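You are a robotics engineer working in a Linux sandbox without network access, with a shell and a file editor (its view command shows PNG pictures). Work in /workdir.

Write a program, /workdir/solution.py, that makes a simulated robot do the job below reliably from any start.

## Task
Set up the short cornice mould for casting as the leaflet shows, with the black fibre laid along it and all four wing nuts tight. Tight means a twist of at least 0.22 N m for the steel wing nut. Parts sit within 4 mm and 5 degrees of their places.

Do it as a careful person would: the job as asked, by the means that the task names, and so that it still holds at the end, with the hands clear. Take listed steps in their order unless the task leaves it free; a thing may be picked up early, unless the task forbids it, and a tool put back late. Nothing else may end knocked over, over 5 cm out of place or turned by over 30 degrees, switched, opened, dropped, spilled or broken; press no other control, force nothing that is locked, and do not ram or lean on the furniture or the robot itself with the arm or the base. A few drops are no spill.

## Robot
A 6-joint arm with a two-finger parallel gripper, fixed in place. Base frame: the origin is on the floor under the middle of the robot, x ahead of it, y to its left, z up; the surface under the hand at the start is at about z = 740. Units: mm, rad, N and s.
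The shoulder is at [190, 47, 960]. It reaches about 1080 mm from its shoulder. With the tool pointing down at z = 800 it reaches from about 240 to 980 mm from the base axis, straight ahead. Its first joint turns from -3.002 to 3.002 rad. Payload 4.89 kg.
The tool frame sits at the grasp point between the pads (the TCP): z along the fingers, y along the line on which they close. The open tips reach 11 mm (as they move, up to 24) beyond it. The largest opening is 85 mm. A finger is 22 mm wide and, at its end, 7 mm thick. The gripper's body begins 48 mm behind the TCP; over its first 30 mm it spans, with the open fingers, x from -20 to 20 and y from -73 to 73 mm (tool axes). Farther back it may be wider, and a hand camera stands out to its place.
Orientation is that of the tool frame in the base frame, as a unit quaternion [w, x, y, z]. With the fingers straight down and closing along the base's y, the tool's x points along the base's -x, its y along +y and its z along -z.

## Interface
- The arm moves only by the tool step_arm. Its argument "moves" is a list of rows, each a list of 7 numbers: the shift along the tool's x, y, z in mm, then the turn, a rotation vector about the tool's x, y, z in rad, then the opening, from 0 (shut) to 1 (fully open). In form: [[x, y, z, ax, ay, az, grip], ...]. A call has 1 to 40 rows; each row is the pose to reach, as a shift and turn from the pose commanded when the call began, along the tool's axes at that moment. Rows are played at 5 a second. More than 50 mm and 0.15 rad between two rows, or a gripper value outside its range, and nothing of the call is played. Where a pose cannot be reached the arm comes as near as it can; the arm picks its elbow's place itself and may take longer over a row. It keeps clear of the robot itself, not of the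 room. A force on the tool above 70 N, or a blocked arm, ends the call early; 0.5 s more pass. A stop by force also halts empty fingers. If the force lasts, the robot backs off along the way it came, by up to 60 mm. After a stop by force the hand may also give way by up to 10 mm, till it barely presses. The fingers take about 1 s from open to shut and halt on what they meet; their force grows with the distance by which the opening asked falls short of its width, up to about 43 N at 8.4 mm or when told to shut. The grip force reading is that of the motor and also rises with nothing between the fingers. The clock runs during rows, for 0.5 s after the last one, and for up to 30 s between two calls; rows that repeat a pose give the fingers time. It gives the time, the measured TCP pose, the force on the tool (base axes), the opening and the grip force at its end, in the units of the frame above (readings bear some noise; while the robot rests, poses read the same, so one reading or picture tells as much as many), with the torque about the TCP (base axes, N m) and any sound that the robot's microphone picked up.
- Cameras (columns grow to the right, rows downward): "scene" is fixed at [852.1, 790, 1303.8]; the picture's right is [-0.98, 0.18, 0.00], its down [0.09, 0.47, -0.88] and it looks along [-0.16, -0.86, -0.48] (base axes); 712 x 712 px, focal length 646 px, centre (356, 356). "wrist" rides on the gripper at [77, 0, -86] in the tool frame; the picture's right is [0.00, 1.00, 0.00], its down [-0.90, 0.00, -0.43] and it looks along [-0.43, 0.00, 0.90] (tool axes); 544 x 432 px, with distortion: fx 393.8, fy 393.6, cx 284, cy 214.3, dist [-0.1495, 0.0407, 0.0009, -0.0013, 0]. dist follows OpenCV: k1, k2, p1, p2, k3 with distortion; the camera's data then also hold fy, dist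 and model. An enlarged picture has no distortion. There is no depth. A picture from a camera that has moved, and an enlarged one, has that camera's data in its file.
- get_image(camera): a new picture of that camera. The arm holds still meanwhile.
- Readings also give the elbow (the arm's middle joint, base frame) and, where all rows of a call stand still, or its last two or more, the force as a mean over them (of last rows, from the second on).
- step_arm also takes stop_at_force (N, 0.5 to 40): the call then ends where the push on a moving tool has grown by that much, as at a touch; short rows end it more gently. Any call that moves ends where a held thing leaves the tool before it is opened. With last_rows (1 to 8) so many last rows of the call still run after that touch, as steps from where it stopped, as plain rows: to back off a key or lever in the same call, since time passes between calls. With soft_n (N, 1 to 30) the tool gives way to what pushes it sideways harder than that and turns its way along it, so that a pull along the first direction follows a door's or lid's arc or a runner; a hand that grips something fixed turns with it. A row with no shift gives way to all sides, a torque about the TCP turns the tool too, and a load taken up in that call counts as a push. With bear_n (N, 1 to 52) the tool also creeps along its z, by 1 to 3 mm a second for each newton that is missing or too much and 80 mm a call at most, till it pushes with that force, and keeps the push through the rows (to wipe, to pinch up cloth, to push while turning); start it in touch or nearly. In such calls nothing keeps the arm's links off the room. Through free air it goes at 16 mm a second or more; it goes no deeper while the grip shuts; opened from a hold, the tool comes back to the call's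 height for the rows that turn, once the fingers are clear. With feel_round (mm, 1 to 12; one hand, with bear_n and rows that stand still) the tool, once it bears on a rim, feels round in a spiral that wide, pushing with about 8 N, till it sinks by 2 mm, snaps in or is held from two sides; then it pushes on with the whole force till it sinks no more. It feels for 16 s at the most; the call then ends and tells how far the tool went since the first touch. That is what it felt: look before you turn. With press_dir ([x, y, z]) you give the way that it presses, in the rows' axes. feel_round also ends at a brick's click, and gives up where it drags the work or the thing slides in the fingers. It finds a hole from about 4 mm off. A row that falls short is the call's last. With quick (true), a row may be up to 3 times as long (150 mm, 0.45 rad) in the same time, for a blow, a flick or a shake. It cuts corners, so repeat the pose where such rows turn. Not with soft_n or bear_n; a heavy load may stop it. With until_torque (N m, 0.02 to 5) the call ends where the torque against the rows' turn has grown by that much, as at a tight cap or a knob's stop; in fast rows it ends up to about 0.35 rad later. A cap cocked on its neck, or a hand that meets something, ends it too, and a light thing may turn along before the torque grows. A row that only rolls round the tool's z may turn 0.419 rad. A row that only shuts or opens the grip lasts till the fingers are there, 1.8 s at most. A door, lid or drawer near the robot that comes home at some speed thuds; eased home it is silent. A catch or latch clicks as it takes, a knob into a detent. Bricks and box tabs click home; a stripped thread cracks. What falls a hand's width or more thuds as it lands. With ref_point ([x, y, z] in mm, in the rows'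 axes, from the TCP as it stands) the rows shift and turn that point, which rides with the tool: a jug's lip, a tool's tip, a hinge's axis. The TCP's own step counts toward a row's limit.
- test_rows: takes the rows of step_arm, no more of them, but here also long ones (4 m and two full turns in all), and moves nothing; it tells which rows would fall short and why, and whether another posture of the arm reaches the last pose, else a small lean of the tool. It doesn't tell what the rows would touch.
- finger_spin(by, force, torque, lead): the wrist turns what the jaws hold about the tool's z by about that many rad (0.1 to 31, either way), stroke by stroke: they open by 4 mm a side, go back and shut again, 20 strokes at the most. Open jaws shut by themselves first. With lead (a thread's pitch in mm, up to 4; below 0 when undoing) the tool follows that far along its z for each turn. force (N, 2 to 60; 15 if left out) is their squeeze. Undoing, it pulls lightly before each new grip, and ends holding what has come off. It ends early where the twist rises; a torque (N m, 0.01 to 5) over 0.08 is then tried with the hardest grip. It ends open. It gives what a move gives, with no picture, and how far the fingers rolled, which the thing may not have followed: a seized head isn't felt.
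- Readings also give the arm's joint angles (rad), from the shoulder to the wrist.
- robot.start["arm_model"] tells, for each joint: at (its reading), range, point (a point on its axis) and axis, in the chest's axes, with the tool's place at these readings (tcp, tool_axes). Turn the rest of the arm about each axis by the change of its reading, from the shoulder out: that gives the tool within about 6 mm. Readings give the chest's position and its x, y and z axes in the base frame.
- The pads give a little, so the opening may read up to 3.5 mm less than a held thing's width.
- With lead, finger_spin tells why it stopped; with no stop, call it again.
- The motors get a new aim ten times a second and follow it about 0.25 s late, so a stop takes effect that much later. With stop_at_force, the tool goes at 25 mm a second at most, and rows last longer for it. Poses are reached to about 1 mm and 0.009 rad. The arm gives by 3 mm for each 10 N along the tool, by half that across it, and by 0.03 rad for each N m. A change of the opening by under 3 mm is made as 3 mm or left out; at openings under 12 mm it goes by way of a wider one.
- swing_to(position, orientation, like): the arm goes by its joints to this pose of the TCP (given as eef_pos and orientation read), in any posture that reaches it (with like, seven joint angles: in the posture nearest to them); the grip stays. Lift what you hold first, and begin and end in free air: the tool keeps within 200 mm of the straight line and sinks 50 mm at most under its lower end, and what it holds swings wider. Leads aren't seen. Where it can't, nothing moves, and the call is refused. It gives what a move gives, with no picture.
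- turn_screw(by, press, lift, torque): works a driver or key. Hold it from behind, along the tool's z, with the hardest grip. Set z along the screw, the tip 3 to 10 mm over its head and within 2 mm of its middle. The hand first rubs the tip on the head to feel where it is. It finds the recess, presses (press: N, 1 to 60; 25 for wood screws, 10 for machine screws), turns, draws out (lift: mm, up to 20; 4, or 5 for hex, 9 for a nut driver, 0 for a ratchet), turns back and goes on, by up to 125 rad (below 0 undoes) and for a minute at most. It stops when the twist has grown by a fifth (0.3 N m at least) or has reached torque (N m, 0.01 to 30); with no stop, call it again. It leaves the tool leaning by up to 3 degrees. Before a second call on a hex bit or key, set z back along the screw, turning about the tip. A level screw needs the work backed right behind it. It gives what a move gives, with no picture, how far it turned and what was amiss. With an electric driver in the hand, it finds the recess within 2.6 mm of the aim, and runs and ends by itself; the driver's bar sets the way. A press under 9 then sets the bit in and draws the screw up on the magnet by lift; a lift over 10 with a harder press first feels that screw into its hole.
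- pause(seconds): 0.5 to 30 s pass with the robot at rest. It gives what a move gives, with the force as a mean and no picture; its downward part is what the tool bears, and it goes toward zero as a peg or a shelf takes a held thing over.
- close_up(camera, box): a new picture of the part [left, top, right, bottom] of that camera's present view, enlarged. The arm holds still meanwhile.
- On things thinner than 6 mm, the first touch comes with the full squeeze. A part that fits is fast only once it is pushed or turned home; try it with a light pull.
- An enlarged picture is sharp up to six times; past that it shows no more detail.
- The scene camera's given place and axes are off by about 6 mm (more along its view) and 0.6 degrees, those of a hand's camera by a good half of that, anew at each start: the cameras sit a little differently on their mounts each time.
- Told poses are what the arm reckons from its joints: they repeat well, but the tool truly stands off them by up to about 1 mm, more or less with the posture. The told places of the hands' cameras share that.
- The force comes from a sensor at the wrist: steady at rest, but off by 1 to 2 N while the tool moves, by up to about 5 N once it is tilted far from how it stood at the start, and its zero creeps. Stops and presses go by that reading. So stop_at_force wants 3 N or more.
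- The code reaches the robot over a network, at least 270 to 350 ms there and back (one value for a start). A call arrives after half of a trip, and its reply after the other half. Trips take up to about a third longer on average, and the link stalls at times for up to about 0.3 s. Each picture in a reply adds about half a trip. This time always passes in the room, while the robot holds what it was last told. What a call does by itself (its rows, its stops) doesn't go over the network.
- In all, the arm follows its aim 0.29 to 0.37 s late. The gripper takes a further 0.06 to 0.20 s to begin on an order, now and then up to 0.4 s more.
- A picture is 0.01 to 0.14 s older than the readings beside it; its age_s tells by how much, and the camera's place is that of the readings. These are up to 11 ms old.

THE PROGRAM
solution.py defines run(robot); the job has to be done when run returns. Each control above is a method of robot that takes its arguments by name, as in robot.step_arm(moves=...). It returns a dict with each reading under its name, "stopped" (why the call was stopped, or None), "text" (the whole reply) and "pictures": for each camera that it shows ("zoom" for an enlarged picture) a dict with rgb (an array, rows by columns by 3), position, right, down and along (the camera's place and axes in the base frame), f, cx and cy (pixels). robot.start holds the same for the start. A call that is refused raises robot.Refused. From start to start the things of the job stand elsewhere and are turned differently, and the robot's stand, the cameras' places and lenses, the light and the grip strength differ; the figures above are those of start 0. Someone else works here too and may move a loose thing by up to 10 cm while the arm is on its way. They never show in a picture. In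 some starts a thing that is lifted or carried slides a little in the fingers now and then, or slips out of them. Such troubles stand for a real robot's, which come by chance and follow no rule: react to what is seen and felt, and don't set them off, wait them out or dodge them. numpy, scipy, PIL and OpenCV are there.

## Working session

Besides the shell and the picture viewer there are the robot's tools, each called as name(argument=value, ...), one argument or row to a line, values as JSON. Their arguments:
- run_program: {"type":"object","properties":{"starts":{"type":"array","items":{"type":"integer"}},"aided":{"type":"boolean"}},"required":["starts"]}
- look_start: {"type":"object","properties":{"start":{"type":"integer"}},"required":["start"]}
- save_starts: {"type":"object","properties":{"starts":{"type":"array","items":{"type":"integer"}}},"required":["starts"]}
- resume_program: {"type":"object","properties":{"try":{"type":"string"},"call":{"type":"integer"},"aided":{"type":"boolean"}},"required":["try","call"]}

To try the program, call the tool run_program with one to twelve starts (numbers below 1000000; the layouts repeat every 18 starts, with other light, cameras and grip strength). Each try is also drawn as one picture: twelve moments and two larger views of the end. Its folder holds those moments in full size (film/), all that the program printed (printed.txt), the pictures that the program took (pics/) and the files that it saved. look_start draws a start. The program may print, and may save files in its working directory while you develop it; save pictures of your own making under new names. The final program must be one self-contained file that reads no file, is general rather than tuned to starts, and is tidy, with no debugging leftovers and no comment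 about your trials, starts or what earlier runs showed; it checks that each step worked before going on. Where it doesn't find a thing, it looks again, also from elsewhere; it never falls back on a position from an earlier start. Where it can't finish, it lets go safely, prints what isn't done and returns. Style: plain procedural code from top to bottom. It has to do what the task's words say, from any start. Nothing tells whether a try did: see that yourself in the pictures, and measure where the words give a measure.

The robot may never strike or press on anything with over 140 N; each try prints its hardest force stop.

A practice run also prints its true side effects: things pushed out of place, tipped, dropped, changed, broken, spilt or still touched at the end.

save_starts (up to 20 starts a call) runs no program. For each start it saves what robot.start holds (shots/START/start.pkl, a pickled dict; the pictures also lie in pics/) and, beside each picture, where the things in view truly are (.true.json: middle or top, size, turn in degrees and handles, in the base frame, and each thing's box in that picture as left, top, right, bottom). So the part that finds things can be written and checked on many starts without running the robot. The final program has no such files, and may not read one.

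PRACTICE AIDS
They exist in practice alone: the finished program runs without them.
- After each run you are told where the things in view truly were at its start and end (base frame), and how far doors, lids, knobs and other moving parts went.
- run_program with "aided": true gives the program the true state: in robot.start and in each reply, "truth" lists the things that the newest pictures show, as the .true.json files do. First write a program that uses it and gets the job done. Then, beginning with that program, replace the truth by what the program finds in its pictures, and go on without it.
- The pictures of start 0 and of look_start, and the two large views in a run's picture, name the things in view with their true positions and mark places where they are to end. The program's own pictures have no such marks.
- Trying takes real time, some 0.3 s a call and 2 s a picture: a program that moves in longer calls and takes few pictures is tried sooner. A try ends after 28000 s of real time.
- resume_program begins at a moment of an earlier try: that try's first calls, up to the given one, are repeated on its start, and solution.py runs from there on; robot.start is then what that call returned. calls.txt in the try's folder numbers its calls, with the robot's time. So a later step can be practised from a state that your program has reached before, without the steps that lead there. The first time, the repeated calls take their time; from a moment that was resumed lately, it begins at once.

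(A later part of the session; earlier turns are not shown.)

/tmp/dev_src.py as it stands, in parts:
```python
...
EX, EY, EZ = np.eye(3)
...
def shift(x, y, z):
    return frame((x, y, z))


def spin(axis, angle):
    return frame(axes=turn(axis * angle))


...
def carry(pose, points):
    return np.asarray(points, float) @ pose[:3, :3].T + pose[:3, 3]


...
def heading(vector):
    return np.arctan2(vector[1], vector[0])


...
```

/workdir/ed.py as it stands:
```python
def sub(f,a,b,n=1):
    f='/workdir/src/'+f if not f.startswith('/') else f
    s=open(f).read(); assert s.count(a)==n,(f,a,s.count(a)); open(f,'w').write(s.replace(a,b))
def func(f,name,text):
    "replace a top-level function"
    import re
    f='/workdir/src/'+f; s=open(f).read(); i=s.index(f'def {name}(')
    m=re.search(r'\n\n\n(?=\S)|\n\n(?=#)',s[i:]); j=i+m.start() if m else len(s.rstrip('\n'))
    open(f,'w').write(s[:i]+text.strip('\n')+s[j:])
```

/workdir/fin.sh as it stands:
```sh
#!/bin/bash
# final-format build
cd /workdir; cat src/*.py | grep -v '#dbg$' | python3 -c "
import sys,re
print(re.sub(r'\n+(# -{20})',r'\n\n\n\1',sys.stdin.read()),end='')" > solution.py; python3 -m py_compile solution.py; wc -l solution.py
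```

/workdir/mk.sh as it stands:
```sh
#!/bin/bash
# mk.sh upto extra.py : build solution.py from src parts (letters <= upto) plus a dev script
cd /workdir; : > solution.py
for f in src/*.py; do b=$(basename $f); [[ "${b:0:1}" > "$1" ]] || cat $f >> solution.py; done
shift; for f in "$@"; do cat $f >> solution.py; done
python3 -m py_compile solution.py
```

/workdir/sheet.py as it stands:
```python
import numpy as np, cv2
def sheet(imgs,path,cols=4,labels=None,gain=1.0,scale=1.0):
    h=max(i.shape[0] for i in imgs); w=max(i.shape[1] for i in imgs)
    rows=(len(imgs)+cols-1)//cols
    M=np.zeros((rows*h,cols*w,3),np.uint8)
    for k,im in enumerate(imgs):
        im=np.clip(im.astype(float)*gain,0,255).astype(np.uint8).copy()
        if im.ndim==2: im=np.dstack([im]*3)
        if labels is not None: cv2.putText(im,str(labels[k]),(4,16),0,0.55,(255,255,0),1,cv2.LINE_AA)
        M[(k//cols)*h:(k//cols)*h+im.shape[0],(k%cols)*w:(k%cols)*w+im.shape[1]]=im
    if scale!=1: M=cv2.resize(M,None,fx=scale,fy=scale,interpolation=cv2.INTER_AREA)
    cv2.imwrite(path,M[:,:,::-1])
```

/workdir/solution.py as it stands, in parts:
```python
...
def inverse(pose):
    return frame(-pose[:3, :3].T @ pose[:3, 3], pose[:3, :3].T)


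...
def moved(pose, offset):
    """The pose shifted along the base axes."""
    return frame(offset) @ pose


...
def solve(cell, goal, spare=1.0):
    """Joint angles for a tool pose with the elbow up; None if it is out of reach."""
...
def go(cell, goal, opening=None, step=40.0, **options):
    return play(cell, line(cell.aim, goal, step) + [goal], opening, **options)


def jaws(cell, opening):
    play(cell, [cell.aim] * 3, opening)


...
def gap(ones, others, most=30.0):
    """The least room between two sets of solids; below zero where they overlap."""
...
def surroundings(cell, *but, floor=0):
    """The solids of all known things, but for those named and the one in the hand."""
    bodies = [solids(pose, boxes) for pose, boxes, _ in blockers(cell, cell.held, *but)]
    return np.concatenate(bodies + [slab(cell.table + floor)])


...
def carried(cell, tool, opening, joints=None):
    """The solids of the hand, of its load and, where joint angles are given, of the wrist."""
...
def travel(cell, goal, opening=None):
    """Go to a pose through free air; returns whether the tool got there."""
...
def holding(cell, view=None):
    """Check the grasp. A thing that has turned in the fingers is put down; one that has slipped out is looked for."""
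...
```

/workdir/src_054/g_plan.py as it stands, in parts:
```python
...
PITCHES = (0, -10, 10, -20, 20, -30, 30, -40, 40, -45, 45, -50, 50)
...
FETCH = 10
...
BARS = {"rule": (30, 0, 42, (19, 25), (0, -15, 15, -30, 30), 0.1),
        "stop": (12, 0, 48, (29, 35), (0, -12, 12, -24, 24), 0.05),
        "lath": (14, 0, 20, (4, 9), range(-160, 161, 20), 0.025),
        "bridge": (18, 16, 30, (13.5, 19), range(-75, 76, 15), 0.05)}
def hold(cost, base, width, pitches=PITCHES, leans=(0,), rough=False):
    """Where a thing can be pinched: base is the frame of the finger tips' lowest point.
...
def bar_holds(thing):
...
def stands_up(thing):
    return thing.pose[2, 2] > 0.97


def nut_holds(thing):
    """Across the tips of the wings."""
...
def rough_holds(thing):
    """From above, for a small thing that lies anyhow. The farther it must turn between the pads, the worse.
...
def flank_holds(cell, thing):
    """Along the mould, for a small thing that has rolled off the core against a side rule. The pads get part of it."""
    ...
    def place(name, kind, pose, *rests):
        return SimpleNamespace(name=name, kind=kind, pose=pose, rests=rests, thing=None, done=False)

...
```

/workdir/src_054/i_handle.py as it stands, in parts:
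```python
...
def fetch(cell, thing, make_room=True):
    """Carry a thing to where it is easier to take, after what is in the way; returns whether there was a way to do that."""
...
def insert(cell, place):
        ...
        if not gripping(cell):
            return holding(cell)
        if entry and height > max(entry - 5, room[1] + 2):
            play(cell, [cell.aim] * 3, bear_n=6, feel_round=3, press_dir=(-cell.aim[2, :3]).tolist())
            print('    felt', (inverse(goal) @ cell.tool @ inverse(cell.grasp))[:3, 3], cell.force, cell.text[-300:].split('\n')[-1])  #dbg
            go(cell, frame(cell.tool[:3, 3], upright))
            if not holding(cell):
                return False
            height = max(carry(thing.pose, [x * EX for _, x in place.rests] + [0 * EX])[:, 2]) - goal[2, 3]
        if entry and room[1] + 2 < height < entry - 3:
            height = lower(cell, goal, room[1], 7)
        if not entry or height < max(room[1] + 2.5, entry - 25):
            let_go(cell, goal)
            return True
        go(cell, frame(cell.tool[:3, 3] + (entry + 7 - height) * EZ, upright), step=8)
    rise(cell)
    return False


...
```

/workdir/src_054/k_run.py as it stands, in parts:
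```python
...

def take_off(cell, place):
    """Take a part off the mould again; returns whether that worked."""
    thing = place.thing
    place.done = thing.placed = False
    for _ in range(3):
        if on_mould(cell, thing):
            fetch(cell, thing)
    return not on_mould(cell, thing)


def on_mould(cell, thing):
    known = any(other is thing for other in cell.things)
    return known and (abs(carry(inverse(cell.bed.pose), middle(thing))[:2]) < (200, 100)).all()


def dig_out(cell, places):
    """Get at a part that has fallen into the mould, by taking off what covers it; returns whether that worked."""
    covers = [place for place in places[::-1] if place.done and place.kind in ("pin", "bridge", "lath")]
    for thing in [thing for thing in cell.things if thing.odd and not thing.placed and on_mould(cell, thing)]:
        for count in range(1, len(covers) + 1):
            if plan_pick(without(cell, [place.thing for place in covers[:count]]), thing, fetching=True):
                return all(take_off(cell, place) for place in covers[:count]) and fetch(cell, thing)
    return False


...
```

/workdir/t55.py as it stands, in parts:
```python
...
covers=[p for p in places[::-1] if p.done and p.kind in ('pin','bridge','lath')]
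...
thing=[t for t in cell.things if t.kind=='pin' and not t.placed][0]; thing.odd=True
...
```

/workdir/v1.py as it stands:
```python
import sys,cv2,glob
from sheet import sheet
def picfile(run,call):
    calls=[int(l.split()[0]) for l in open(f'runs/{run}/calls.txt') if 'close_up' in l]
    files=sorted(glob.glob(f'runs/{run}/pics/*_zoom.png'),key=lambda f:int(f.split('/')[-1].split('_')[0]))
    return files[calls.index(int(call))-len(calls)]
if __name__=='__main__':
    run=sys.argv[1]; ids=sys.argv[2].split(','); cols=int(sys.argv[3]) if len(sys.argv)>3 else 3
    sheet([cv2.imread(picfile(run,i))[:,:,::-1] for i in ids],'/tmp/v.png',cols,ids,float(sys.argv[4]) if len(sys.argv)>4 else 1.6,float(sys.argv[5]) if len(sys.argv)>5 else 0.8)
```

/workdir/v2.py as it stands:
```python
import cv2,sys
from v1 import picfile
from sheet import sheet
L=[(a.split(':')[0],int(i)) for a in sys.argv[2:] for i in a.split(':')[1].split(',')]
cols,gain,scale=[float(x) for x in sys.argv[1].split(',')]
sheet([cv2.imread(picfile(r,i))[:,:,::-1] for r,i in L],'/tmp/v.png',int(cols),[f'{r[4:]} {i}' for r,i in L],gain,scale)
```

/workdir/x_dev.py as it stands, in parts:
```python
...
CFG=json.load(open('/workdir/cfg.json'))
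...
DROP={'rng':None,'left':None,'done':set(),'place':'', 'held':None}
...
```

```bash
cd /workdir && cat > /tmp/e.py <<'EOF'
from ed import *
func('g_plan.py','holds','''
def pin_holds(thing):
    """By the head, or by the shank where that points up."""
    yaws = np.arange(24) * np.pi / 24 + heading(thing.pose[2])
    heads = [hold(0.3 * (low - 34), shift(0, 0, low) @ spin(EZ, yaw), 14, PITCHES + (-62, 62))
             for low in (34, 38) for yaw in yaws]
    return heads + [hold(FETCH + 100 / deep, shift(0, 0, deep) @ spin(EZ, yaw) @ spin(EX, np.pi), 6, rough=True)
                    for deep in (22, 16, 11) for yaw in yaws[::4] if thing.pose[2, 2] < -0.5]


def holds(cell, thing):
    if thing.kind in BARS:
        return bar_holds(thing)
    rough = rough_holds(thing) + flank_holds(cell, thing)
    if thing.kind == "wad":
        return rough + [hold(0, shift(-9, 0, 2.5), 40)]
    return rough + (nut_holds(thing) if thing.kind == "nut" else pin_holds(thing))
''')
func('k_run.py','take_off','''
def clear_away(cell, thing):
    """Get a thing off the mould; returns whether that worked."""
    for _ in range(4):
        if on_mould(cell, thing):
            fetch(cell, thing)
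    return not on_mould(cell, thing)


def take_off(cell, place):
    """Take a part off its place again; returns whether that worked."""
    place.done = place.thing.placed = False
    return clear_away(cell, place.thing)
''')
sub('k_run.py','''for place in covers[:count]) and fetch(cell, thing)''','''for place in covers[:count]) and clear_away(cell, thing)''',1)
sub('i_handle.py','''            height = max(carry(thing.pose, [x * EX for _, x in place.rests] + [0 * EX])[:, 2]) - goal[2, 3]
''','''            height = max(carry(thing.pose, [x * EX for _, x in place.rests] + [0 * EX])[:, 2]) - goal[2, 3]
            if not stands_up(thing):
                height = max(height, entry)
''',1)
EOF
PYTHONPATH=. python3 /tmp/e.py && python3 t55.py 2>&1 | tail -3 | cut -c1-250; python3 t53.py 042_start153 2>&1 | tail -4; cat x_valley.py
```

```text
18.360353030353558
18.547823209239443
[18, 18, 18, 18, 19, 18, 18, 18, 18, 18, 18, 18, 18, 19, 18, 18]
042_start153 rule -1 [(36, 38, (5, 20.9, 6)), (40, 48, (0, 27.3, 6)), (44, 60, (0, 23.1, 6)), (48, 70, (0, 23.6, 6))]
042_start153 rule 1 [(36, 38, (0, 26.6, 6)), (40, 48, (0, 26.2, 6)), (44, 60, (0, 24.3, 6)), (48, 70, (0, 23.8, 6))]
042_start153 lath -1 [(14, 58, (0, 27.8, 6)), (20, 70, (0, 24.4, 6)), (26, 81, (0, 22.5, 6))]
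042_start153 lath 1 [(14, 58, (0, 26.7, 6)), (20, 70, (0, 24.3, 6)), (26, 81, (0, 22.6, 6))]

def run(robot):
    cell, places = connect(robot), mould()
    prepare(cell, places)
    build(cell, places[:2])
    record_mould(cell)
    rng = np.random.default_rng(int(abs(sum(robot.start['eef_pos']))*10)+CFG.get('seed',0)); res=[]
    for trial, kind in enumerate(CFG['kinds']):
        loose=[t for t in cell.things if t.kind==kind and not on_mould(cell,t)]
        for _ in range(4):
            plans=[p for p in (plan_pick(cell,t) for t in loose if any(t is o for o in cell.things)) if p]
            if not plans or pick(cell,min(plans,key=lambda p:p.cost+3*rng.random())): break
        thing=cell.held
        if not thing: continue
        for _ in range(200):
            goal=cell.bed.pose@shift(rng.uniform(-130,130),rng.choice([-1,1])*rng.uniform(34,50),rng.uniform(55,75))@spin(EZ,rng.uniform(0,6.3))@frame(axes=thing.pose[:3,:3])
            tool=goal@cell.grasp; j=solve(cell,tool)
            if j is not None and gap(carried(cell,tool,cell.width+25,j),surroundings(cell))>8 and solve(cell,moved(tool,60*EZ)) is not None: break
        if not bring(cell,goal,30):
            if cell.held: park(cell)
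            continue
        go(cell,tool); jaws(cell,cell.width+22); cell.held=None; thing.pose=moved(goal,-35*EZ); thing.tried=[]
        print('TRIAL',trial,kind,(inverse(cell.bed.pose)@goal)[:3,3])
        found=look_again(cell,thing); where=carry(inverse(cell.bed.pose),middle(thing)).round().astype(int).tolist(); save(cell,places,f'trial{trial}')
        n=0; why=''
        while found and n<5 and on_mould(cell,thing):
            n+=1
            if not fetch(cell,thing): why='noplan'; break
        known=any(thing is o for o in cell.things)
        r='unfound' if not found else 'lost' if not known else why or ('stuck' if on_mould(cell,thing) else 'ok')
        print('RESULT',trial,kind,where,n,r); res.append(f'{kind[0]}{abs(where[1])}:{n}{r}')
    print(' '.join(res))
```

```bash
cd /workdir && cat > x_pin.py <<'EOF'

_align=align; DROPPED=set()
def align(cell, place, height):
    thing=cell.held
    if thing.kind!='pin' or place.name in DROPPED or place.name not in CFG['at']: return _align(cell,place,height)
    DROPPED.add(place.name); rng=DROP['rng']
    for _ in range(300):
        goal=cell.bed.pose@shift(rng.uniform(-75,75),rng.choice([-1,1])*rng.uniform(10,58),rng.uniform(62,80))@spin(EZ,rng.uniform(0,6.3))@spin(EX,rng.uniform(0,0.6))@spin(EZ,rng.uniform(0,6.3))
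        tool=goal@cell.grasp; j=solve(cell,tool)
        if j is not None and gap(carried(cell,tool,cell.width+25,j),surroundings(cell))>4 and solve(cell,moved(tool,60*EZ)) is not None: break
    travel(cell,moved(tool,40*EZ)); go(cell,tool)
    print('    INJECT pin',(inverse(cell.bed.pose)@goal)[:3,3])
    jaws(cell,cell.width+22); go(cell,moved(tool,40*EZ)); jaws(cell,0)
    return holding(cell)
EOF
echo '{"skip":["nut"],"at":["far left pin","far right pin"]}' > cfg.json; ./mk.sh z x_pin.py x_dev.py
```

```text
(no output)
```

run_program(
  starts=[2,3,7,9,10,16],
)

```text
start 2: the program ran to its end; ended at 4878 s after 2298 calls; force stops 0; side effects: none; picture: runs/055_start2/film.png
truly, at the start (base frame, mm): green side rule middle [570.0, -85.0, 767.0], turned 49.0 degrees; red end stop middle [854.0, 186.0, 764.0], turned -44.0 degrees; pine lath middle [522.0, -382.0, 750.0], turned -42.0 degrees; blue bridge middle [925.0, -245.0, 755.0], turned 149.0 degrees; green side rule middle [632.0, -138.0, 767.0], turned -133.0 degrees; red end stop middle [814.0, 35.0, 764.0], turned 6.0 degrees; pine lath middle [479.0, -414.0, 750.0], turned -48.0 degrees; blue bridge middle [1079.0, -60.0, 755.0], turned 120.0 degrees; fibre wad middle [890.0, 125.0, 749.0], turned 18.0 degrees; fibre wad middle [1025.0, 91.0, 749.0], turned -157.0 degrees; fibre wad middle [973.0, 4.0, 749.0], turned -8.0 degrees; brass pin middle [299.0, -340.0, 763.0], turned -143.0 degrees; brass pin middle [696.0, -574.0, 763.0], turned 178.0 degrees; brass pin middle [455.0, -447.0, 763.0], turned 19.0 degrees; brass pin middle [474.0, -612.0, 763.0], turned -85.0 degrees; steel wing nut middle [396.0, -428.0, 748.0], turned 169.0 degrees
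truly, at the end (base frame, mm): green side rule middle [682.0, -188.0, 785.0], turned 45.0 degrees; red end stop middle [626.0, -353.0, 782.0], turned 45.0 degrees; pine lath middle [528.0, -152.0, 750.0], turned 47.0 degrees; blue bridge middle [886.0, -107.0, 788.0], turned -65.0 degrees; green side rule middle [788.0, -294.0, 785.0], turned -135.0 degrees; red end stop middle [848.0, -131.0, 782.0], turned -135.0 degrees; pine lath middle [531.0, -431.0, 914.0], turned -30.0 degrees; blue bridge middle [446.0, -685.0, 755.0], turned 30.0 degrees; fibre wad middle [712.0, -260.0, 799.0], turned -137.0 degrees; fibre wad middle [667.0, -316.0, 799.0], turned -140.0 degrees; fibre wad middle [808.0, -171.0, 799.0], turned -137.0 degrees; brass pin middle [819.0, 101.0, 746.0], turned -97.0 degrees; brass pin middle [807.0, -246.0, 784.0], turned -50.0 degrees; brass pin middle [709.0, -343.0, 784.0], turned -27.0 degrees; brass pin middle [669.0, -262.0, 791.0], turned -22.0 degrees; steel wing nut middle [396.0, -428.0, 748.0], turned 169.0 degrees
LOST pin 0.0 [ 16.2 -55.3 103.3]
LOST pin 0.0 [-21.3 -43.3 109.5]
LOST pin 0.0 [-319.7 -168.5  143.9]
FAILED near right pin
FAILED far right pin
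LOST bridge 0.0 [520.4 109.8  66.6]
FAILED right bridge
Not done: middle fibre wad, right fibre wad, far lath, near lath, left bridge, right bridge, far left pin, near left pin

start 3: the program ran to its end; ended at 3673 s after 1842 calls; force stops 0; side effects: none; picture: runs/055_start3/film.png
truly, at the start (base frame, mm): green side rule middle [511.0, 241.0, 767.0], turned 90.0 degrees; red end stop middle [574.0, 463.0, 764.0], turned -101.0 degrees; pine lath middle [685.0, -45.0, 750.0], turned 0.0 degrees; blue bridge middle [824.0, 455.0, 755.0], turned -81.0 degrees; green side rule middle [569.0, 213.0, 767.0], turned -90.0 degrees; red end stop middle [562.0, 536.0, 764.0], turned 73.0 degrees; pine lath middle [779.0, -98.0, 750.0], turned 5.0 degrees; blue bridge middle [763.0, 502.0, 755.0], turned -90.0 degrees; fibre wad middle [605.0, 685.0, 749.0], turned -141.0 degrees; fibre wad middle [811.0, 606.0, 749.0], turned 53.0 degrees; fibre wad middle [712.0, 617.0, 749.0], turned 62.0 degrees; brass pin middle [556.0, -128.0, 763.0], turned 0.0 degrees; brass pin middle [708.0, -235.0, 763.0], turned 179.0 degrees; brass pin middle [900.0, 185.0, 763.0], turned 81.0 degrees; brass pin middle [668.0, -314.0, 763.0], turned -130.0 degrees; steel wing nut middle [619.0, -201.0, 748.0], turned -121.0 degrees
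truly, at the end (base frame, mm): green side rule middle [666.0, 199.0, 785.0], turned 90.0 degrees; red end stop middle [741.0, 43.0, 782.0], turned -90.0 degrees; pine lath middle [699.0, 199.0, 804.0], turned 90.0 degrees; blue bridge middle [741.0, 248.0, 815.0], turned -90.0 degrees; green side rule middle [815.0, 199.0, 785.0], turned -90.0 degrees; red end stop middle [740.0, 357.0, 782.0], turned -90.0 degrees; pine lath middle [782.0, 200.0, 804.0], turned 90.0 degrees; blue bridge middle [740.0, 149.0, 815.0], turned 90.0 degrees; fibre wad middle [741.0, 299.0, 799.0], turned -91.0 degrees; fibre wad middle [741.0, 97.0, 799.0], turned -91.0 degrees; fibre wad middle [739.0, 199.0, 799.0], turned -91.0 degrees; brass pin middle [794.0, 178.0, 784.0], turned 167.0 degrees; brass pin middle [762.0, 248.0, 820.0], turned -162.0 degrees; brass pin middle [720.0, 149.0, 820.0], turned 16.0 degrees; brass pin middle [794.0, 232.0, 784.0], turned 178.0 degrees; steel wing nut middle [619.0, -201.0, 748.0], turned -121.0 degrees
.0 [108.9  63.4 135. ]
LOST pin 0.0 [-345.7  -41.    71. ]
FAILED near left pin
LOST pin 0.0 [-49.5  19.   86.9]
LOST bridge 0.0 [50.1 -0.1 67.3]
FAILED near left pin
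LOST lath 0.0 [280.5  31.   67.4]
Not done: near left pin, far right pin, near right pin

start 7: the program ran to its end; ended at 2977 s after 1463 calls; force stops 0; side effects: none; picture: runs/055_start7/film.png
truly, at the start (base frame, mm): green side rule middle [589.0, -93.0, 767.0], turned 44.0 degrees; red end stop middle [799.0, 14.0, 764.0], turned -132.0 degrees; pine lath middle [505.0, -367.0, 750.0], turned -49.0 degrees; blue bridge middle [998.0, -154.0, 755.0], turned -139.0 degrees; green side rule middle [621.0, -147.0, 767.0], turned -135.0 degrees; red end stop middle [863.0, 98.0, 764.0], turned 117.0 degrees; pine lath middle [488.0, -410.0, 750.0], turned -45.0 degrees; blue bridge middle [1089.0, -86.0, 755.0], turned 15.0 degrees; fibre wad middle [829.0, 192.0, 749.0], turned 145.0 degrees; fibre wad middle [1030.0, 136.0, 749.0], turned -12.0 degrees; fibre wad middle [983.0, -17.0, 749.0], turned -131.0 degrees; brass pin middle [300.0, -467.0, 763.0], turned 66.0 degrees; brass pin middle [706.0, -549.0, 763.0], turned -176.0 degrees; brass pin middle [575.0, -598.0, 763.0], turned 4.0 degrees; brass pin middle [407.0, -434.0, 763.0], turned 51.0 degrees; steel wing nut middle [318.0, -412.0, 748.0], turned -45.0 degrees
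truly, at the end (base frame, mm): green side rule middle [788.0, -294.0, 785.0], turned -135.0 degrees; red end stop middle [626.0, -353.0, 782.0], turned -135.0 degrees; pine lath middle [708.0, -213.0, 804.0], turned 45.0 degrees; blue bridge middle [701.0, -276.0, 815.0], turned -135.0 degrees; green side rule middle [682.0, -188.0, 785.0], turned 45.0 degrees; red end stop middle [847.0, -130.0, 782.0], turned -135.0 degrees; pine lath middle [766.0, -269.0, 804.0], turned 45.0 degrees; blue bridge middle [770.0, -205.0, 815.0], turned 45.0 degrees; fibre wad middle [806.0, -171.0, 799.0], turned -136.0 degrees; fibre wad middle [665.0, -311.0, 799.0], turned -136.0 degrees; fibre wad middle [733.0, -239.0, 799.0], turned -135.0 degrees; brass pin middle [715.0, -290.0, 820.0], turned 107.0 degrees; brass pin middle [687.0, -262.0, 820.0], turned 51.0 degrees; brass pin middle [756.0, -191.0, 820.0], turned -179.0 degrees; brass pin middle [784.0, -218.0, 820.0], turned -114.0 degrees; steel wing nut middle [318.0, -412.0, 748.0], turned -45.0 degrees
LOST pin 0.0 [ -7.6  52.5 104.5]
LOST pin 0.0 [ 74.3 -19.8 102.9]
The mould is set up.

start 9: the program ran to its end; ended at 3743 s after 1635 calls; force stops 0; side effects: none; picture: runs/055_start9/film.png
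truly, at the start (base frame, mm): green side rule middle [287.0, 458.0, 767.0], turned 137.0 degrees; red end stop middle [303.0, 863.0, 764.0], turned -33.0 degrees; pine lath middle [586.0, 369.0, 750.0], turned 46.0 degrees; blue bridge middle [292.0, 787.0, 755.0], turned -45.0 degrees; green side rule middle [327.0, 520.0, 767.0], turned -45.0 degrees; red end stop middle [128.0, 683.0, 764.0], turned 11.0 degrees; pine lath middle [629.0, 328.0, 750.0], turned 43.0 degrees; blue bridge middle [291.0, 739.0, 755.0], turned -46.0 degrees; fibre wad middle [-1.0, 789.0, 749.0], turned 27.0 degrees; fibre wad middle [149.0, 910.0, 749.0], turned -61.0 degrees; fibre wad middle [279.0, 985.0, 749.0], turned -106.0 degrees; brass pin middle [733.0, 374.0, 770.0], turned -127.0 degrees; brass pin middle [842.0, 526.0, 763.0], turned -80.0 degrees; brass pin middle [754.0, 605.0, 763.0], turned -175.0 degrees; brass pin middle [864.0, 477.0, 763.0], turned 80.0 degrees; steel wing nut middle [772.0, 234.0, 748.0], turned -32.0 degrees
truly, at the end (base frame, mm): green side rule middle [506.0, 647.0, 785.0], turned -45.0 degrees; red end stop middle [564.0, 484.0, 782.0], turned -45.0 degrees; pine lath middle [425.0, 565.0, 804.0], turned -45.0 degrees; blue bridge middle [134.0, 785.0, 755.0], turned -60.0 degrees; green side rule middle [399.0, 541.0, 785.0], turned 135.0 degrees; red end stop middle [343.0, 707.0, 782.0], turned -45.0 degrees; pine lath middle [483.0, 625.0, 804.0], turned -45.0 degrees; blue bridge middle [530.0, 276.0, 755.0], turned 60.0 degrees; fibre wad middle [382.0, 664.0, 799.0], turned -45.0 degrees; fibre wad middle [453.0, 593.0, 799.0], turned -45.0 degrees; fibre wad middle [523.0, 524.0, 799.0], turned -44.0 degrees; brass pin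 middle [480.0, 641.0, 786.0], turned -135.0 degrees; brass pin middle [448.0, 649.0, 791.0], turned -138.0 degrees; brass pin middle [435.0, 662.0, 791.0], turned -14.0 degrees; brass pin middle [548.0, 266.0, 763.0], turned -15.0 degrees; steel wing nut middle [772.0, 234.0, 748.0], turned -32.0 degrees
LOST wad 26.7 [-438.1    9.1   68. ]
LOST pin 0.0 [ 35.8 -49.1 117.6]
LOST pin 0.0 [ 16.   31.1 107.2]
FAILED near right pin
FAILED far left pin
FAILED far left pin
Not done: left bridge, right bridge, far left pin, near left pin, far right pin, near right pin

start 10: the program ran to its end; ended at 2325 s after 1303 calls; force stops 0; side effects: none; picture: runs/055_start10/film.png
truly, at the start (base frame, mm): green side rule middle [321.0, 418.0, 767.0], turned 134.0 degrees; red end stop middle [36.0, 835.0, 764.0], turned 130.0 degrees; pine lath middle [634.0, 359.0, 750.0], turned 43.0 degrees; blue bridge middle [335.0, 755.0, 755.0], turned -51.0 degrees; green side rule middle [401.0, 439.0, 767.0], turned -48.0 degrees; red end stop middle [199.0, 635.0, 764.0], turned -28.0 degrees; pine lath middle [636.0, 302.0, 750.0], turned 44.0 degrees; blue bridge middle [299.0, 813.0, 755.0], turned -46.0 degrees; fibre wad middle [92.0, 728.0, 749.0], turned 135.0 degrees; fibre wad middle [165.0, 785.0, 749.0], turned 123.0 degrees; fibre wad middle [213.0, 898.0, 749.0], turned -35.0 degrees; brass pin middle [723.0, 324.0, 763.0], turned 50.0 degrees; brass pin middle [937.0, 381.0, 763.0], turned 21.0 degrees; brass pin middle [655.0, 433.0, 757.0], turned -144.0 degrees; brass pin middle [850.0, 423.0, 763.0], turned 157.0 degrees; steel wing nut middle [668.0, 77.0, 748.0], turned 125.0 degrees
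truly, at the end (base frame, mm): green side rule middle [435.0, 506.0, 785.0], turned 135.0 degrees; red end stop middle [377.0, 669.0, 782.0], turned 135.0 degrees; pine lath middle [675.0, 346.0, 914.0], turned 60.0 degrees; blue bridge middle [113.0, 750.0, 755.0], turned 0.0 degrees; green side rule middle [541.0, 612.0, 785.0], turned -45.0 degrees; red end stop middle [600.0, 448.0, 782.0], turned -45.0 degrees; pine lath middle [284.0, 751.0, 914.0], turned -120.0 degrees; blue bridge middle [170.0, 693.0, 755.0], turned 180.0 degrees; fibre wad middle [559.0, 488.0, 799.0], turned -46.0 degrees; fibre wad middle [418.0, 630.0, 799.0], turned -45.0 degrees; fibre wad middle [0.0, 750.0, 749.0], turned -59.0 degrees; brass pin middle [226.0, 748.0, 763.0], turned -171.0 degrees; brass pin middle [937.0, 381.0, 763.0], turned 21.0 degrees; brass pin middle [541.0, 582.0, 784.0], turned -137.0 degrees; steel wing nut middle [668.0, 77.0, 748.0], turned 125.0 degrees; steel wing nut middle [636.0, 162.0, 748.0], turned 47.0 degrees
LOST pin 0.0 [-20.1  46.2 103.5]
FAILED middle fibre wad
FAILED middle fibre wad
FAILED middle fibre wad
Not done: middle fibre wad, far lath, near lath, left bridge, right bridge, far left pin, near left pin, far right pin,

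start 16: the program ran to its end; ended at 1097 s after 596 calls; force stops 0; side effects: none; picture: runs/055_start16/film.png
truly, at the start (base frame, mm): green side rule middle [476.0, 110.0, 767.0], turned 90.0 degrees; red end stop middle [466.0, 476.0, 764.0], turned 162.0 degrees; pine lath middle [635.0, -95.0, 750.0], turned 0.0 degrees; blue bridge middle [736.0, 416.0, 755.0], turned 77.0 degrees; green side rule middle [541.0, 149.0, 767.0], turned -87.0 degrees; red end stop middle [767.0, 637.0, 764.0], turned -74.0 degrees; pine lath middle [835.0, -112.0, 750.0], turned -89.0 degrees; blue bridge middle [539.0, 368.0, 755.0], turned 93.0 degrees; fibre wad middle [556.0, 674.0, 749.0], turned -30.0 degrees; fibre wad middle [781.0, 548.0, 749.0], turned 139.0 degrees; fibre wad middle [669.0, 522.0, 749.0], turned -172.0 degrees; brass pin middle [567.0, -205.0, 763.0], turned 38.0 degrees; brass pin middle [475.0, -311.0, 763.0], turned 168.0 degrees; brass pin middle [702.0, -136.0, 763.0], turned -149.0 degrees; brass pin middle [539.0, -154.0, 763.0], turned -67.0 degrees; steel wing nut middle [651.0, -165.0, 748.0], turned -77.0 degrees
truly, at the end (base frame, mm): green side rule middle [764.0, 150.0, 785.0], turned -90.0 degrees; red end stop middle [688.0, 307.0, 782.0], turned 90.0 degrees; pine lath middle [648.0, 151.0, 804.0], turned 91.0 degrees; blue bridge middle [688.0, 100.0, 815.0], turned 89.0 degrees; green side rule middle [615.0, 150.0, 785.0], turned 90.0 degrees; red end stop middle [690.0, -7.0, 782.0], turned -90.0 degrees; pine lath middle [729.0, 149.0, 804.0], turned 90.0 degrees; blue bridge middle [689.0, 200.0, 815.0], turned 90.0 degrees; fibre wad middle [689.0, 149.0, 799.0], turned -91.0 degrees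; fibre wad middle [689.0, 49.0, 799.0], turned -89.0 degrees; fibre wad middle [689.0, 250.0, 799.0], turned -91.0 degrees; brass pin middle [667.0, 99.0, 820.0], turned 43.0 degrees; brass pin middle [708.0, 99.0, 820.0], turned -172.0 degrees; brass pin middle [708.0, 200.0, 820.0], turned 124.0 degrees; brass pin middle [668.0, 200.0, 820.0], turned -62.0 degrees; steel wing nut middle [651.0, -165.0, 748.0], turned -77.0 degrees
LOST pin 0.0 [  5.7  22.  104.8]
LOST pin 0.0 [-12.9  14.8 119.4]
The mould is set up.
```

```bash
cd /workdir; for s in 9 10; do echo "=== $s"; awk '/INJECT/{f=1} f' runs/055_start$s/log.txt | grep -E "INJECT|^==|pick |fetch|seen|shut|FAILED|LOST|retire|STUCK|inspect.*(wad|lath)" | sed 's/\[pic [0-9]* \]//g; s/  */ /g' | cut -c1-105 | head -48; done
```

```text
=== 9
 INJECT pin [ 35.5 -49.7 77.5]
 LOST pin 0.0 [ 35.8 -49.1 117.6]
 seen 0.9 [ 50.7 -52.2 19.9] up [-0.59, -0.42, 0.69] yaw 135
 fetch pin False
 pick pin cost 1.7 at [374.8 207.8 -17.9] open 34 lean 0.0 G [-0.1 -3. 60. ] [ 0. 0.2 -1. ]
 shut 13.6 33.6 [-0.3 0.8 0.6]
 inspect left fibre wad 0.96 [0.4 0.3 2.5] [-0.2 -1. 0.9]
 inspect middle fibre wad 0.93 [-0.5 0.2 2.4] [-0.2 -1.3 0.3]
 inspect right fibre wad 0.96 [-1.1 0.7 1.8] [ 1.6 -0.6 2.2]
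 inspect far lath 1.0 [-0.8 1.7 -0.7] [0.2 0. 0.3]
 inspect near lath 0.98 [-0.1 2.3 -0.3] [ 0.2 -0. 0.3]
== near_left_pin call 404 t=764 cpu=66
 fetch pin False
 pick pin cost 2.0 at [204.4 221.8 -16.7] open 34 lean 0.0 G [ 2.2 -2.1 60. ] [-0.1 0.1 -1. ]
 shut 13.9 33.5 [-0. 0.3 0.6]
== far_right_pin call 427 t=814 cpu=77
 fetch pin False
 pick pin cost 2.4 at [354.8 43.5 -10.1] open 34 lean 0.0 G [-2. 2.3 60. ] [ 0.1 -0.1 -1. ]
 shut 13.6 33.4 [0. 0.3 0.2]
 INJECT pin [16.3 31.2 67.5]
 LOST pin 0.0 [ 16. 31.1 107.2]
 seen 0.95 [ 5.9 36.7 27. ] up [-0.51, -0.85, 0.15] yaw 105
 fetch pin False
 fetch pin False
 fetch pin False
 fetch pin False
 fetch pin True
 pick pin cost 1.3 at [-49.6 -18.2 39.9] open 34 lean 0.0 G [ 0. 0. 58.5] [ 0. 0. -1.]
 shut 13.6 34.4 [-0.4 -0.2 0.3]
 seen 0.95 [-319.3 -49.6 -18.5] up [0.01, -0.01, 1.0] yaw 161
 fetch pin True
 pick pin cost 1.3 at [-50.7 21.4 40. ] open 34 lean 0.0 G [ 0. 0. 58.5] [ 0. 0. -1.]
 shut 13.6 34.1 [-0. 0.5 0.7]
 seen 0.91 [-319. -169.9 -18.4] up [-0.01, -0.0, 1.0] yaw -78
 fetch bridge True
 pick bridge cost 1.9 at [50.3 0.4 42.2] open 38 lean 0.0 G [ 0. 0. 37.9] [ 0. 0. -1.]
 shut 18.0 34.4 [-0.5 0.5 0.6]
 fetch bridge True
 pick bridge cost 1.8 at [-50.1 1.2 42.1] open 38 lean 0.0 G [ 0. 0. 37.9] [ 0. 0. -1.]
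 shut 18.0 33.7 [-0.3 0.3 0.6]
 fetch lath True
 pick lath cost 5.4 at [ -0.1 -38.8 35.7] open 21 lean 0.0 G [51.3 0. 30.7] [ 0.5 0. -0.9]
 shut 13.9 33.6 [0.5 1.1 0.1]
 fetch pin True
 pick pin cost 2.8 at [ 50.7 -52.2 19.9] open 30 lean 0.0 G [-3.6 -8. 60.7] [ 0.2 0.5 -0.9]
 shut 0.0 27.8 [ 0.2 -0.3 -0. ]
 retire None
 seen 0.77 [ 57.2 -49.2 36.4] up [-0.14, -0.96, -0.26] yaw 93
=== 10
 INJECT pin [-19.8 46. 63.6]
 LOST pin 0.0 [-20.1 46.2 103.5]
 seen 0.89 [38.4 20.6 33.7] up [-0.97, 0.23, 0.1] yaw -122
 fetch pin False
 pick pin cost 1.6 at [332.5 0.8 -17.6] open 34 lean 0.0 G [ 0. 0. 58.5] [ 0. 0. -1.]
 shut 13.7 36.6 [ 0.9 0.1 -0.2]
 inspect left fibre wad 0.94 [-0. 0.4 2.5] [-0.7 -0.4 0.2]
 inspect middle fibre wad 0.58 [4.8 2.1 3.7] [ 0.4 -2.2 -6.7]
 seen 0.87 [ 2.4 -11.4 32.3] up [-0.02, -0.01, 1.0] yaw 11
 fetch pin True
 pick pin cost 1.3 at [-50.4 20.5 39.7] open 34 lean 0.0 G [ 0. 0. 58.5] [ 0. 0. -1.]
 shut 14.0 37.0 [-0.3 0.3 -0.6]
 seen 0.95 [-319.2 -50.6 -17.9] up [0.0, 0.0, 1.0] yaw 29
 fetch bridge True
 pick bridge cost 2.0 at [50.4 1. 42.4] open 27 lean 0.0 G [ 0. 0. 37.9] [ 0. 0. -1.]
 shut 17.9 37.1 [ 0.8 -0.2 0. ]
 fetch bridge True
 pick bridge cost 1.5 at [-50.2 1.5 42.5] open 38 lean 0.0 G [ 0. 0. 37.9] [ 0. 0. -1.]
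 shut 17.9 36.5 [-0.4 -0.1 -0.1]
 fetch lath True
 pick lath cost 5.7 at [ -0.7 -40.7 35.8] open 19 lean 0.0 G [31.3 0. 30.7] [ 0.5 0. -0.9]
 shut 14.0 36.9 [-1. 1.2 1.2]
 fetch lath True
 pick lath cost 5.2 at [ 0.5 41.2 35.8] open 19 lean 0.0 G [-28.7 0. 30.7] [ 0.5 0. -0.9]
 shut 14.0 36.6 [-0.5 0.7 1.5]
 inspect right fibre wad 0.96 [0.6 0.3 2.2] [-0.2 1.5 -0.1]
== middle_fibre_wad call 457 t=889 cpu=76
 fetch wad True
 pick wad cost 5.3 at [ 2.5 -11.3 32.4] open 47 lean 0.0 G [-16.8 0. 27.6] [ 0.5 0. -0.9]
 shut 31.6 16.8 [-0.4 2. 3.2]
 fetch wad True
 pick wad cost 1.0 at [-480.8 -210.1 -18. ] open 60 lean 0.0 G [-9. 0. 25.1] [ 0. 0. -1.]
 shut 31.6 17.2 [ 0.7 -0.3 1.9]
 fetch wad True
 pick wad cost 1.1 at [-480.7 -209.8 -18. ] open 60 lean 0.0 G [-9. 0. 25.1] [ 0. 0. -1.]
 shut 31.6 15.5 [ 0.2 -0.2 1.2]
 fetch wad True
 pick wad cost 1.4 at [-480.6 -209.9 -18. ] open 60 lean 0.0 G [-6.3 0. 26.7] [-0.2 0. -1. ]
 shut 31.6 17.3 [ 0.4 -0.7 -0.2]
 fetch wad True
 pick wad cost 1.4 at [-480.1 -210. -18. ] open 60 lean 0.0 G [-11.7 0. 26.7] [ 0.2 0. -1. ]
 shut 31.6 15.6 [0.1 0.4 1.5]
 fetch wad True
 pick wad cost 1.4 at [-481. -210.1 -18. ] open 60 lean 0.0 G [-11.7 0. 26.7] [ 0.2 0. -1. ]
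 shut 31.6 16.7 [-0.2 0.2 2.1]
 fetch wad True
 pick wad cost 1.4 at [-480.4 -209.7 -18. ] open 60 lean 0.0 G [-6.3 0. 26.7] [-0.2 0. -1. ]
 shut 31.6 17.6 [ 0.3 -1.1 0.8]
```

```bash
cd /workdir && f(){ awk '/INJECT/{f=1} f' runs/055_start$1/log.txt | grep -E "INJECT|^==|pick |seen|shut|FAILED|LOST|STUCK" | sed 's/\[pic [0-9]* \]//g; s/  */ /g; s/ cost / c/; s/ lean 0.0//; s/ yaw.*//' | awk '/^ pick (bridge|lath|wad)/{getline; printf "~"; next} /^ pick pin c[0-3]\.[0-9] at .*G \[ *-?0\. 0\. 58.5/{getline; printf "^"; next} /seen.* -1[789]\.[0-9]*\] up/{next} /^==/{printf "%s ", $2; next} {print}' | cut -c1-170; }; echo "=== 9"; f 9 | tail -n +12 | head -40; echo; echo "=== 3"; f 3 | head -60
```

```text
=== 9
 seen 0.95 [ 5.9 36.7 27. ] up [-0.51, -0.85, 0.15]
^^~~~ pick pin c2.8 at [ 50.7 -52.2 19.9] open 30 G [-3.6 -8. 60.7] [ 0.2 0.5 -0.9]
 shut 0.0 27.8 [ 0.2 -0.3 -0. ]
 seen 0.77 [ 57.2 -49.2 36.4] up [-0.14, -0.96, -0.26]
 pick pin c20.5 at [ 57.2 -49.2 36.4] open 64.54645099296296 G [ 4.8 -17.5 19.1] [0.3 0.9 0.2]
 shut 46.7 33.6 [-1.1 0.5 1.8]
 seen 0.75 [-106.9 -208.9 -20. ] up [0.54, 0.81, 0.24]
~middle_fibre_wad ~~far_lath ~~~~~ seen 0.97 [136.9 121.9 1.4] up [0.07, 1.0, -0.04]
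~~near_lath ~ seen 0.95 [113. 146.6 -11.3] up [0.0, -1.0, -0.03]
~~ seen 0.89 [273. -17.4 155.7] up [1.0, 0.0, -0.0]
~ seen 0.5 [380.4 304.1 99. ] up [-0.72, -0.17, 0.67]
 seen 0.49 [ 545.5 -310.2 146. ] up [0.92, 0.34, 0.18]
 seen 0.85 [272.9 -17.4 155.8] up [1.0, 0.0, -0.0]
~ seen 0.46 [359.2 261.1 123.7] up [0.79, 0.41, 0.46]
 seen 0.86 [273. -17.3 155.5] up [1.0, 0.0, -0.0]
~ seen 0.53 [ 455.5 -197.1 89.6] up [0.36, -0.92, 0.18]
 seen 0.49 [388.1 231.5 121.3] up [0.78, -0.62, 0.09]
 seen 0.91 [272.9 -17.1 155.7] up [-1.0, 0.0, -0.0]
~ seen 0.43 [367.9 296.8 96.3] up [0.69, 0.08, 0.72]
 seen 0.45 [ 572.4 -293.3 106.1] up [0.73, 0.47, 0.49]
 seen 0.86 [272.8 -17.4 155.5] up [1.0, -0.0, -0.0]
~ seen 0.49 [376.1 396.8 10.6] up [-0.14, -0.72, 0.68]
 seen 0.47 [ 514.8 -281.7 100.5] up [-0.66, 0.31, 0.69]
 seen 0.89 [273. -17.2 155.8] up [1.0, 0.0, -0.0]
~ seen 0.9 [278.1 2.1 155.7] up [-1.0, 0.0, 0.0]
~left_bridge ~right_bridge ~far_left_pin ^near_left_pin ^far_right_pin  pick pin c4.1 at [-106.9 -208.9 -20. ] open 34 G [ 7.4 11.2 58.2] [-0.4 -0.6 -0.6]
 shut 13.6 34.5 [-1.7 -0.4 0.2]
near_right_pin ^^ seen 0.89 [-345.7 -138.1 -16.1] up [0.77, -0.62, 0.16]
^FAILED near right pin
far_left_pin ^ seen 1.0 [-51.1 29.8 26.3] up [-0.19, 0.12, 0.97]
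 pick pin c4.3 at [-345.7 -138.1 -16.1] open 34 G [12. -9.7 55.2] [-0.7 0.6 -0.5]
 shut 13.6 34.0 [-1.7 0.4 0.2]
 pick pin c2.0 at [-47. 21.7 40. ] open 34 G [-0.4 3. 60. ] [ 0. -0.2 -1. ]
 seen 0.85 [-41. -53.6 34.3] up [0.38, 0.17, 0.91]
~~~^FAILED far left pin
left_bridge ~~right_bridge ~far_left_pin ~~ pick pin c1.9 at [-51.1 29.8 26.3] open 34 G [-0.7 -3. 60. ] [ 0. 0.2 -1. ]
 seen 0.79 [-64.3 21.9 3.4] up [-0.24, -0.41, 0.88]
FAILED far left pin

=== 3
 INJECT pin [ 28.5 -34.9 65.6]
 LOST pin 0.0 [ 28.3 -34.9 105.4]
 seen 0.85 [ 22.9 -41.6 69.6] up [0.92, -0.24, 0.3]
 pick pin c3.6 at [ 22.9 -41.6 69.6] open 34 G [ 9.8 -5.6 59.8] [-0.6 0.3 -0.8]
 shut 13.7 22.6 [ 1. -0.4 1.3]
near_left_pin ^far_right_pin ^ INJECT pin [33.3 36.5 76.7]
 LOST pin 0.0 [ 33.2 36.7 117.1]
 seen 0.62 [64. 3.1 6.7] up [-0.52, -0.03, 0.85]
 seen 0.8 [59.8 34.3 15.4] up [-0.8, -0.14, 0.59]
^^^ seen 0.87 [-399.9 -169.3 -14.9] up [-0.07, -0.99, 0.14]
^ LOST pin 0.0 [364.1 71. 97.5]
 seen 0.9 [319. 72.9 -14.8] up [0.78, 0.61, 0.14]
~~~~middle_fibre_wad ~far_lath ~near_lath ~~left_bridge ~right_bridge ~far_left_pin ^near_left_pin  pick pin c3.9 at [-399.9 -169.3 -14.9] open 34 G [-0.4 -6. 60.8] [ 0. 
 shut 13.7 22.0 [0.3 0.5 1.3]
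 LOST pin 0.0 [-400.3 -170.3 70.2]
 seen 0.75 [-504.2 -246.9 -16.2] up [-0.65, -0.73, 0.22]
 seen 0.94 [42.6 53.6 26.2] up [0.87, 0.49, 0.07]
 pick pin c5.9 at [319. 72.9 -14.8] open 30 G [ 9.3 12.3 55.2] [-0.5 -0.7 -0.5]
 shut 12.7 22.5 [0.4 0. 1.2]
 LOST pin 0.0 [108.9 63.4 135. ]
 seen 0.67 [ 71.8 105.9 -16. ] up [-0.93, 0.35, 0.14]
 seen 0.89 [ 71.8 105. -11. ] up [-0.06, 1.0, 0.02]
 pick pin c25.1 at [ 71.8 105. -11. ] open 64.62349821531777 G [ 8. 18.7 27.1] [-0.1 -1. -0.1]
 shut 14.4 23.0 [ 2.1 -1.2 7.9]
 seen 0.79 [-311. -127.9 -16.3] up [0.29, -0.95, 0.14]
 pick pin c4.4 at [-311. -127.9 -16.3] open 34 G [ 4.4 -14.8 55.2] [-0.3 0.8 -0.5]
 shut 13.7 22.7 [ 1.3 -0.3 1.5]
far_right_pin ^ seen 0.81 [-503.6 -247.3 -15.9] up [-0.97, 0.17, 0.16]
^ seen 0.67 [-326.7 -101.6 -6. ] up [0.97, -0.23, -0.09]
 seen 0.92 [-370. -86.8 -5.1] up [0.2, -0.97, -0.12]
~ pick pin c26.7 at [59.8 34.3 15.4] open 18.82625011157527 G [-18.9 -3.2 59.6] [ 0.4 0.1 -0.9]
 seen 0.82 [-352.9 -72.5 -15.6] up [-0.76, 0.64, 0.16]
right_bridge ~far_left_pin  pick pin c4.1 at [-503.6 -247.3 -15.9] open 34 G [-5.9 1. 60.8] [ 0.3 -0.1 -0.9]
 shut 13.7 22.3 [2.2 0. 0.7]
 seen 0.61 [-28.3 18.2 4.8] up [-0.4, 0.29, 0.87]
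 seen 0.92 [-23. 34.7 34.9] up [0.51, -0.13, -0.85]
 pick pin c4.3 at [-352.9 -72.5 -15.6] open 34 G [-6.7 5.6 60.7] [ 0.4 -0.3 -0.9]
 shut 14.1 22.9 [-0.6 -0.3 0.9]
near_left_pin  pick pin c5.1 at [-370. -86.8 -5.1] open 34 G [ 3.2 -15.1 55.2] [-0.2 0.9 -0.5]
 seen 0.76 [-346.2 -40.8 -13.9] up [-0.99, 0.03, 0.14]
 pick pin c4.1 at [-346.2 -40.8 -13.9] open 34 G [-15.4 0.4 55.2] [ 0.9 -0. -0.5]
 shut 14.1 23.3 [ 0.9 -0.9 1.3]
 LOST pin 0.0 [-345.7 -41. 71. ]
 seen 0.72 [-349.4 -34.4 -11.6] up [0.98, -0.18, 0.08]
 seen 0.6 [-350.6 -36.9 -15. ] up [-0.83, 0.55, 0.11]
 seen 0.8 [-30.4 26. 3. ] up [-0.14, 0.38, 0.91]
FAILED near left pin
near_left_pin ^ LOST pin 0.0 [-49.5 19. 86.9]
 seen 0.74 [-349.5 -33.7 -8.7] up [-0.04, 1.0, -0.03]
 seen 0.6 [-68.1 20.8 114.5] up [0.52, 0.13, -0.85]
 seen 0.7 [-349.9 -34.8 -12. ] up [0.79, 0.61, 0.03]
 seen 0.58 [-63. 28.8 112.8] up [-0.09, 0.47, -0.88]
 seen 0.69 [-349.5 -34.3 -10.1] up [-0.2, -0.98, 0.02]
 seen 0.6 [-38.7 27.9 113.1] up [-0.39, 0.2, -0.9]
~ LOST bridge 0.0 [50.1 -0.1 67.3]
 seen 0.98 [51.2 0.5 42.5] up [0.0, 0.0, 1.0]
~~~~ pick pin c8.0 at [-30.4 26. 3. ] open 26 G [ 7.8 4. 64.7] [-0.4 -0.2 -0.9]
 shut 0.0 18.3 [ 1.9 -0.6 1.9]
 seen 0.76 [-52.4 54.2 23.2] up [0.06, -0.96, 0.27]
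FAILED near left pin
```

```bash
cd /workdir && c(){ sed 's/\[pic \([0-9]*\) \]/p\1/g; s/  */ /g' | grep -v "presence\|suspect\|recognise\|SLID" | cut -c1-130; }; n=$(grep -n "FAILED near right pin" runs/055_start9/log.txt | head -1 | cut -d: -f1); sed -n "$((n-14)),$((n+34))p" runs/055_start9/log.txt | c; echo ======; n=$(grep -n "seen 0.61 \[-28.3" runs/055_start3/log.txt | head -1 | cut -d: -f1); sed -n "$((n-26)),$((n))p" runs/055_start3/log.txt | c
```

```text
 look again pin
 seen 0.89 [-345.7 -138.1 -16.1] up [0.77, -0.62, 0.16] yaw -155
 fetch pin True
 pick pin cost 1.5 at [-50. 19.6 39.8] open 34 lean 0.0 G [ 0. 0. 58.5] [ 0. 0. -1.]
 look again pin
 seen 1.0 [-7.7 44.4 -4.4] up [-0.53, 0.28, 0.8] yaw -158
 fetch pin False
 fetch pin False
 fetch pin False
FAILED near right pin
== far_left_pin call 1338 t=2980 cpu=381
 pick pin cost 1.4 at [-319.2 -50.3 -18.2] open 34 lean 0.0 G [ 0. 0. 58.5] [ 0. 0. -1.]
 p1343 refit pin 0.95 [0. 0.4 0.3] [-2.5 0.1 91.1]
 down True [ 0.3 0.1 -0.2] [-0.5 0.1 0. ]
 shut 13.9 33.8 [-0.3 0.1 0.2]
 p1347 in hand pin 0.91 [-0. -0. -0.5] [ 0.4 17.7 -0. ] w 13.9
 in hand pin 0.92 [ 0.1 -0. -0.8] [-0. 18.7 -0. ] w 13.9
 depth error 1.146436437590097
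 p1350 in hand pin 0.94 [ 0.7 -0.1 -0.1] [-2.8 -2.3 -0. ] w 13.9
 p1352 in hand pin 0.97 [-0. -0.1 -0. ] [-2.5 -3. -0. ] w 13.9
 p1354 in hand pin 1.0 [ 0.1 0.1 -0.3] [ 6.5 -1.6 -0. ] w 13.9
 under bridge 0.42 [0.6 0.1 0.1]
 aligned [ 0.3 -0.1 38.5] [-1.8 -1. 4.3]
 lower -1.5 [ 0.1 -0.1 -1. ] [-0.9 0.5 0.2] [-0.1 -0.1 0. ] False
 p1359 p1361 raised 0.67 0.75 [ 1.1 -1. 3.8]
 inspect far left pin 0.67 [ 1.6 0. -0. ] [-0. 0. 0.]
 look again pin
 seen 1.0 [-51.1 29.8 26.3] up [-0.19, 0.12, 0.97] yaw 110
 pick pin cost 4.3 at [-345.7 -138.1 -16.1] open 34 lean 0.0 G [12. -9.7 55.2] [-0.7 0.6 -0.5]
 p1378 refit pin 0.66 [-1.3 1.6 0.6] [-58.4 45.6 -12.1]
 down True [-0.4 0.5 0.1] [-1.8 0.5 0.1]
 shut 13.6 34.0 [-1.7 0.4 0.2]
 p1383 in hand pin 0.88 [-0.2 0.1 0.4] [-7.8 -2.3 -0. ] w 13.6
 in hand pin 0.83 [ 0.1 -0.1 -0.3] [-16.3 -14.1 -0.1] w 13.6
 depth error -0.09754609043235973
 p1386 in hand pin 0.88 [ 0.2 -0.2 -0.6] [-21.4 -18.4 0. ] w 13.6
 p1388 in hand pin 0.98 [-1. 0.1 -0.9] [ 0.4 39. 0.2] w 13.6
 p1390 in hand pin 0.89 [ 0.1 -0. -0.3] [0.9 3.7 0. ] w 13.6
 under bridge 0.73 [-0. -0. 0.]
 aligned [-0.2 0.2 39.1] [-0.2 5.2 -0.9]
======
 p1214 refit pin 0.85 [ 0.8 0.9 -0.3] [12.3 6.8 28.6]
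 down True [ 0.9 -0.5 0.5] [2.5 0.2 0.8]
 shut 13.7 22.3 [2.2 0. 0.7]
 p1219 in hand pin 0.83 [-1.3 -0.3 -0.1] [ 8.7 5. -0.1] w 13.7
 in hand pin 0.83 [-1.3 -0.3 -0.2] [ 8.2 -0.3 -0. ] w 13.7
 depth error -1.585999134273095
 p1222 in hand pin 0.98 [ 2. -1.5 -3.3] [-9.1 64.9 -0.6] w 13.7
 p1224 in hand pin 0.93 [-0.6 0. -0.3] [-0.2 -4.3 -0. ] w 13.7
 p1226 in hand pin 0.96 [-0.3 0.2 -0.2] [ 3.7 0.5 -0. ] w 13.7
 under bridge 0.98 [-0.2 0. 0.1]
 aligned [-0.5 0.6 38.9] [-5.8 0.2 -0.5]
 lower -1.5 [-0.5 0.7 29. ] [ 0.9 -0.2 0.9] [-0.1 0.1 0. ] True
 felt [-0.7 1.1 -4.2] [ 0.6 -0.2 5.7] chest axes: [[1.0, 0.0, 0.0001], [0.0, 1.0, 0.0001], [-0.0001, -0.0001, 1.0]]
 p1233 in hand pin 0.93 [11.3 -2.7 3.4] [ -39.5 -340.9 11.3] w 13.7
 p1236 in hand pin 0.93 [0.9 0. 0.2] [-7.4 -6.3 0.1] w 13.7
 under bridge 0.97 [-0.3 0.8 0.2]
 aligned [ 0.2 0.9 38.7] [-1. -5.5 2.8]
 lower -1.5 [ 0.9 -0.1 -1.2] [ 1. -1.2 2.5] [-0.1 0.1 0. ] False
 p1243 drift 3.2 3
 p1245 raised 0.54 0.43 [-5.4 -3.4 -3.1]
 inspect far left pin 0.54 [ 1.5 -3. 0. ] [0.1 0. 0. ]
 look again pin
 seen 0.61 [-28.3 18.2 4.8] up [-0.4, 0.29, 0.87] yaw 79
```

```bash
cd /workdir && python3 v2.py 3,1.5,0.8 055_start3:1222,1224,1226,1233,1236,1243
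```

```text
(no output)
```

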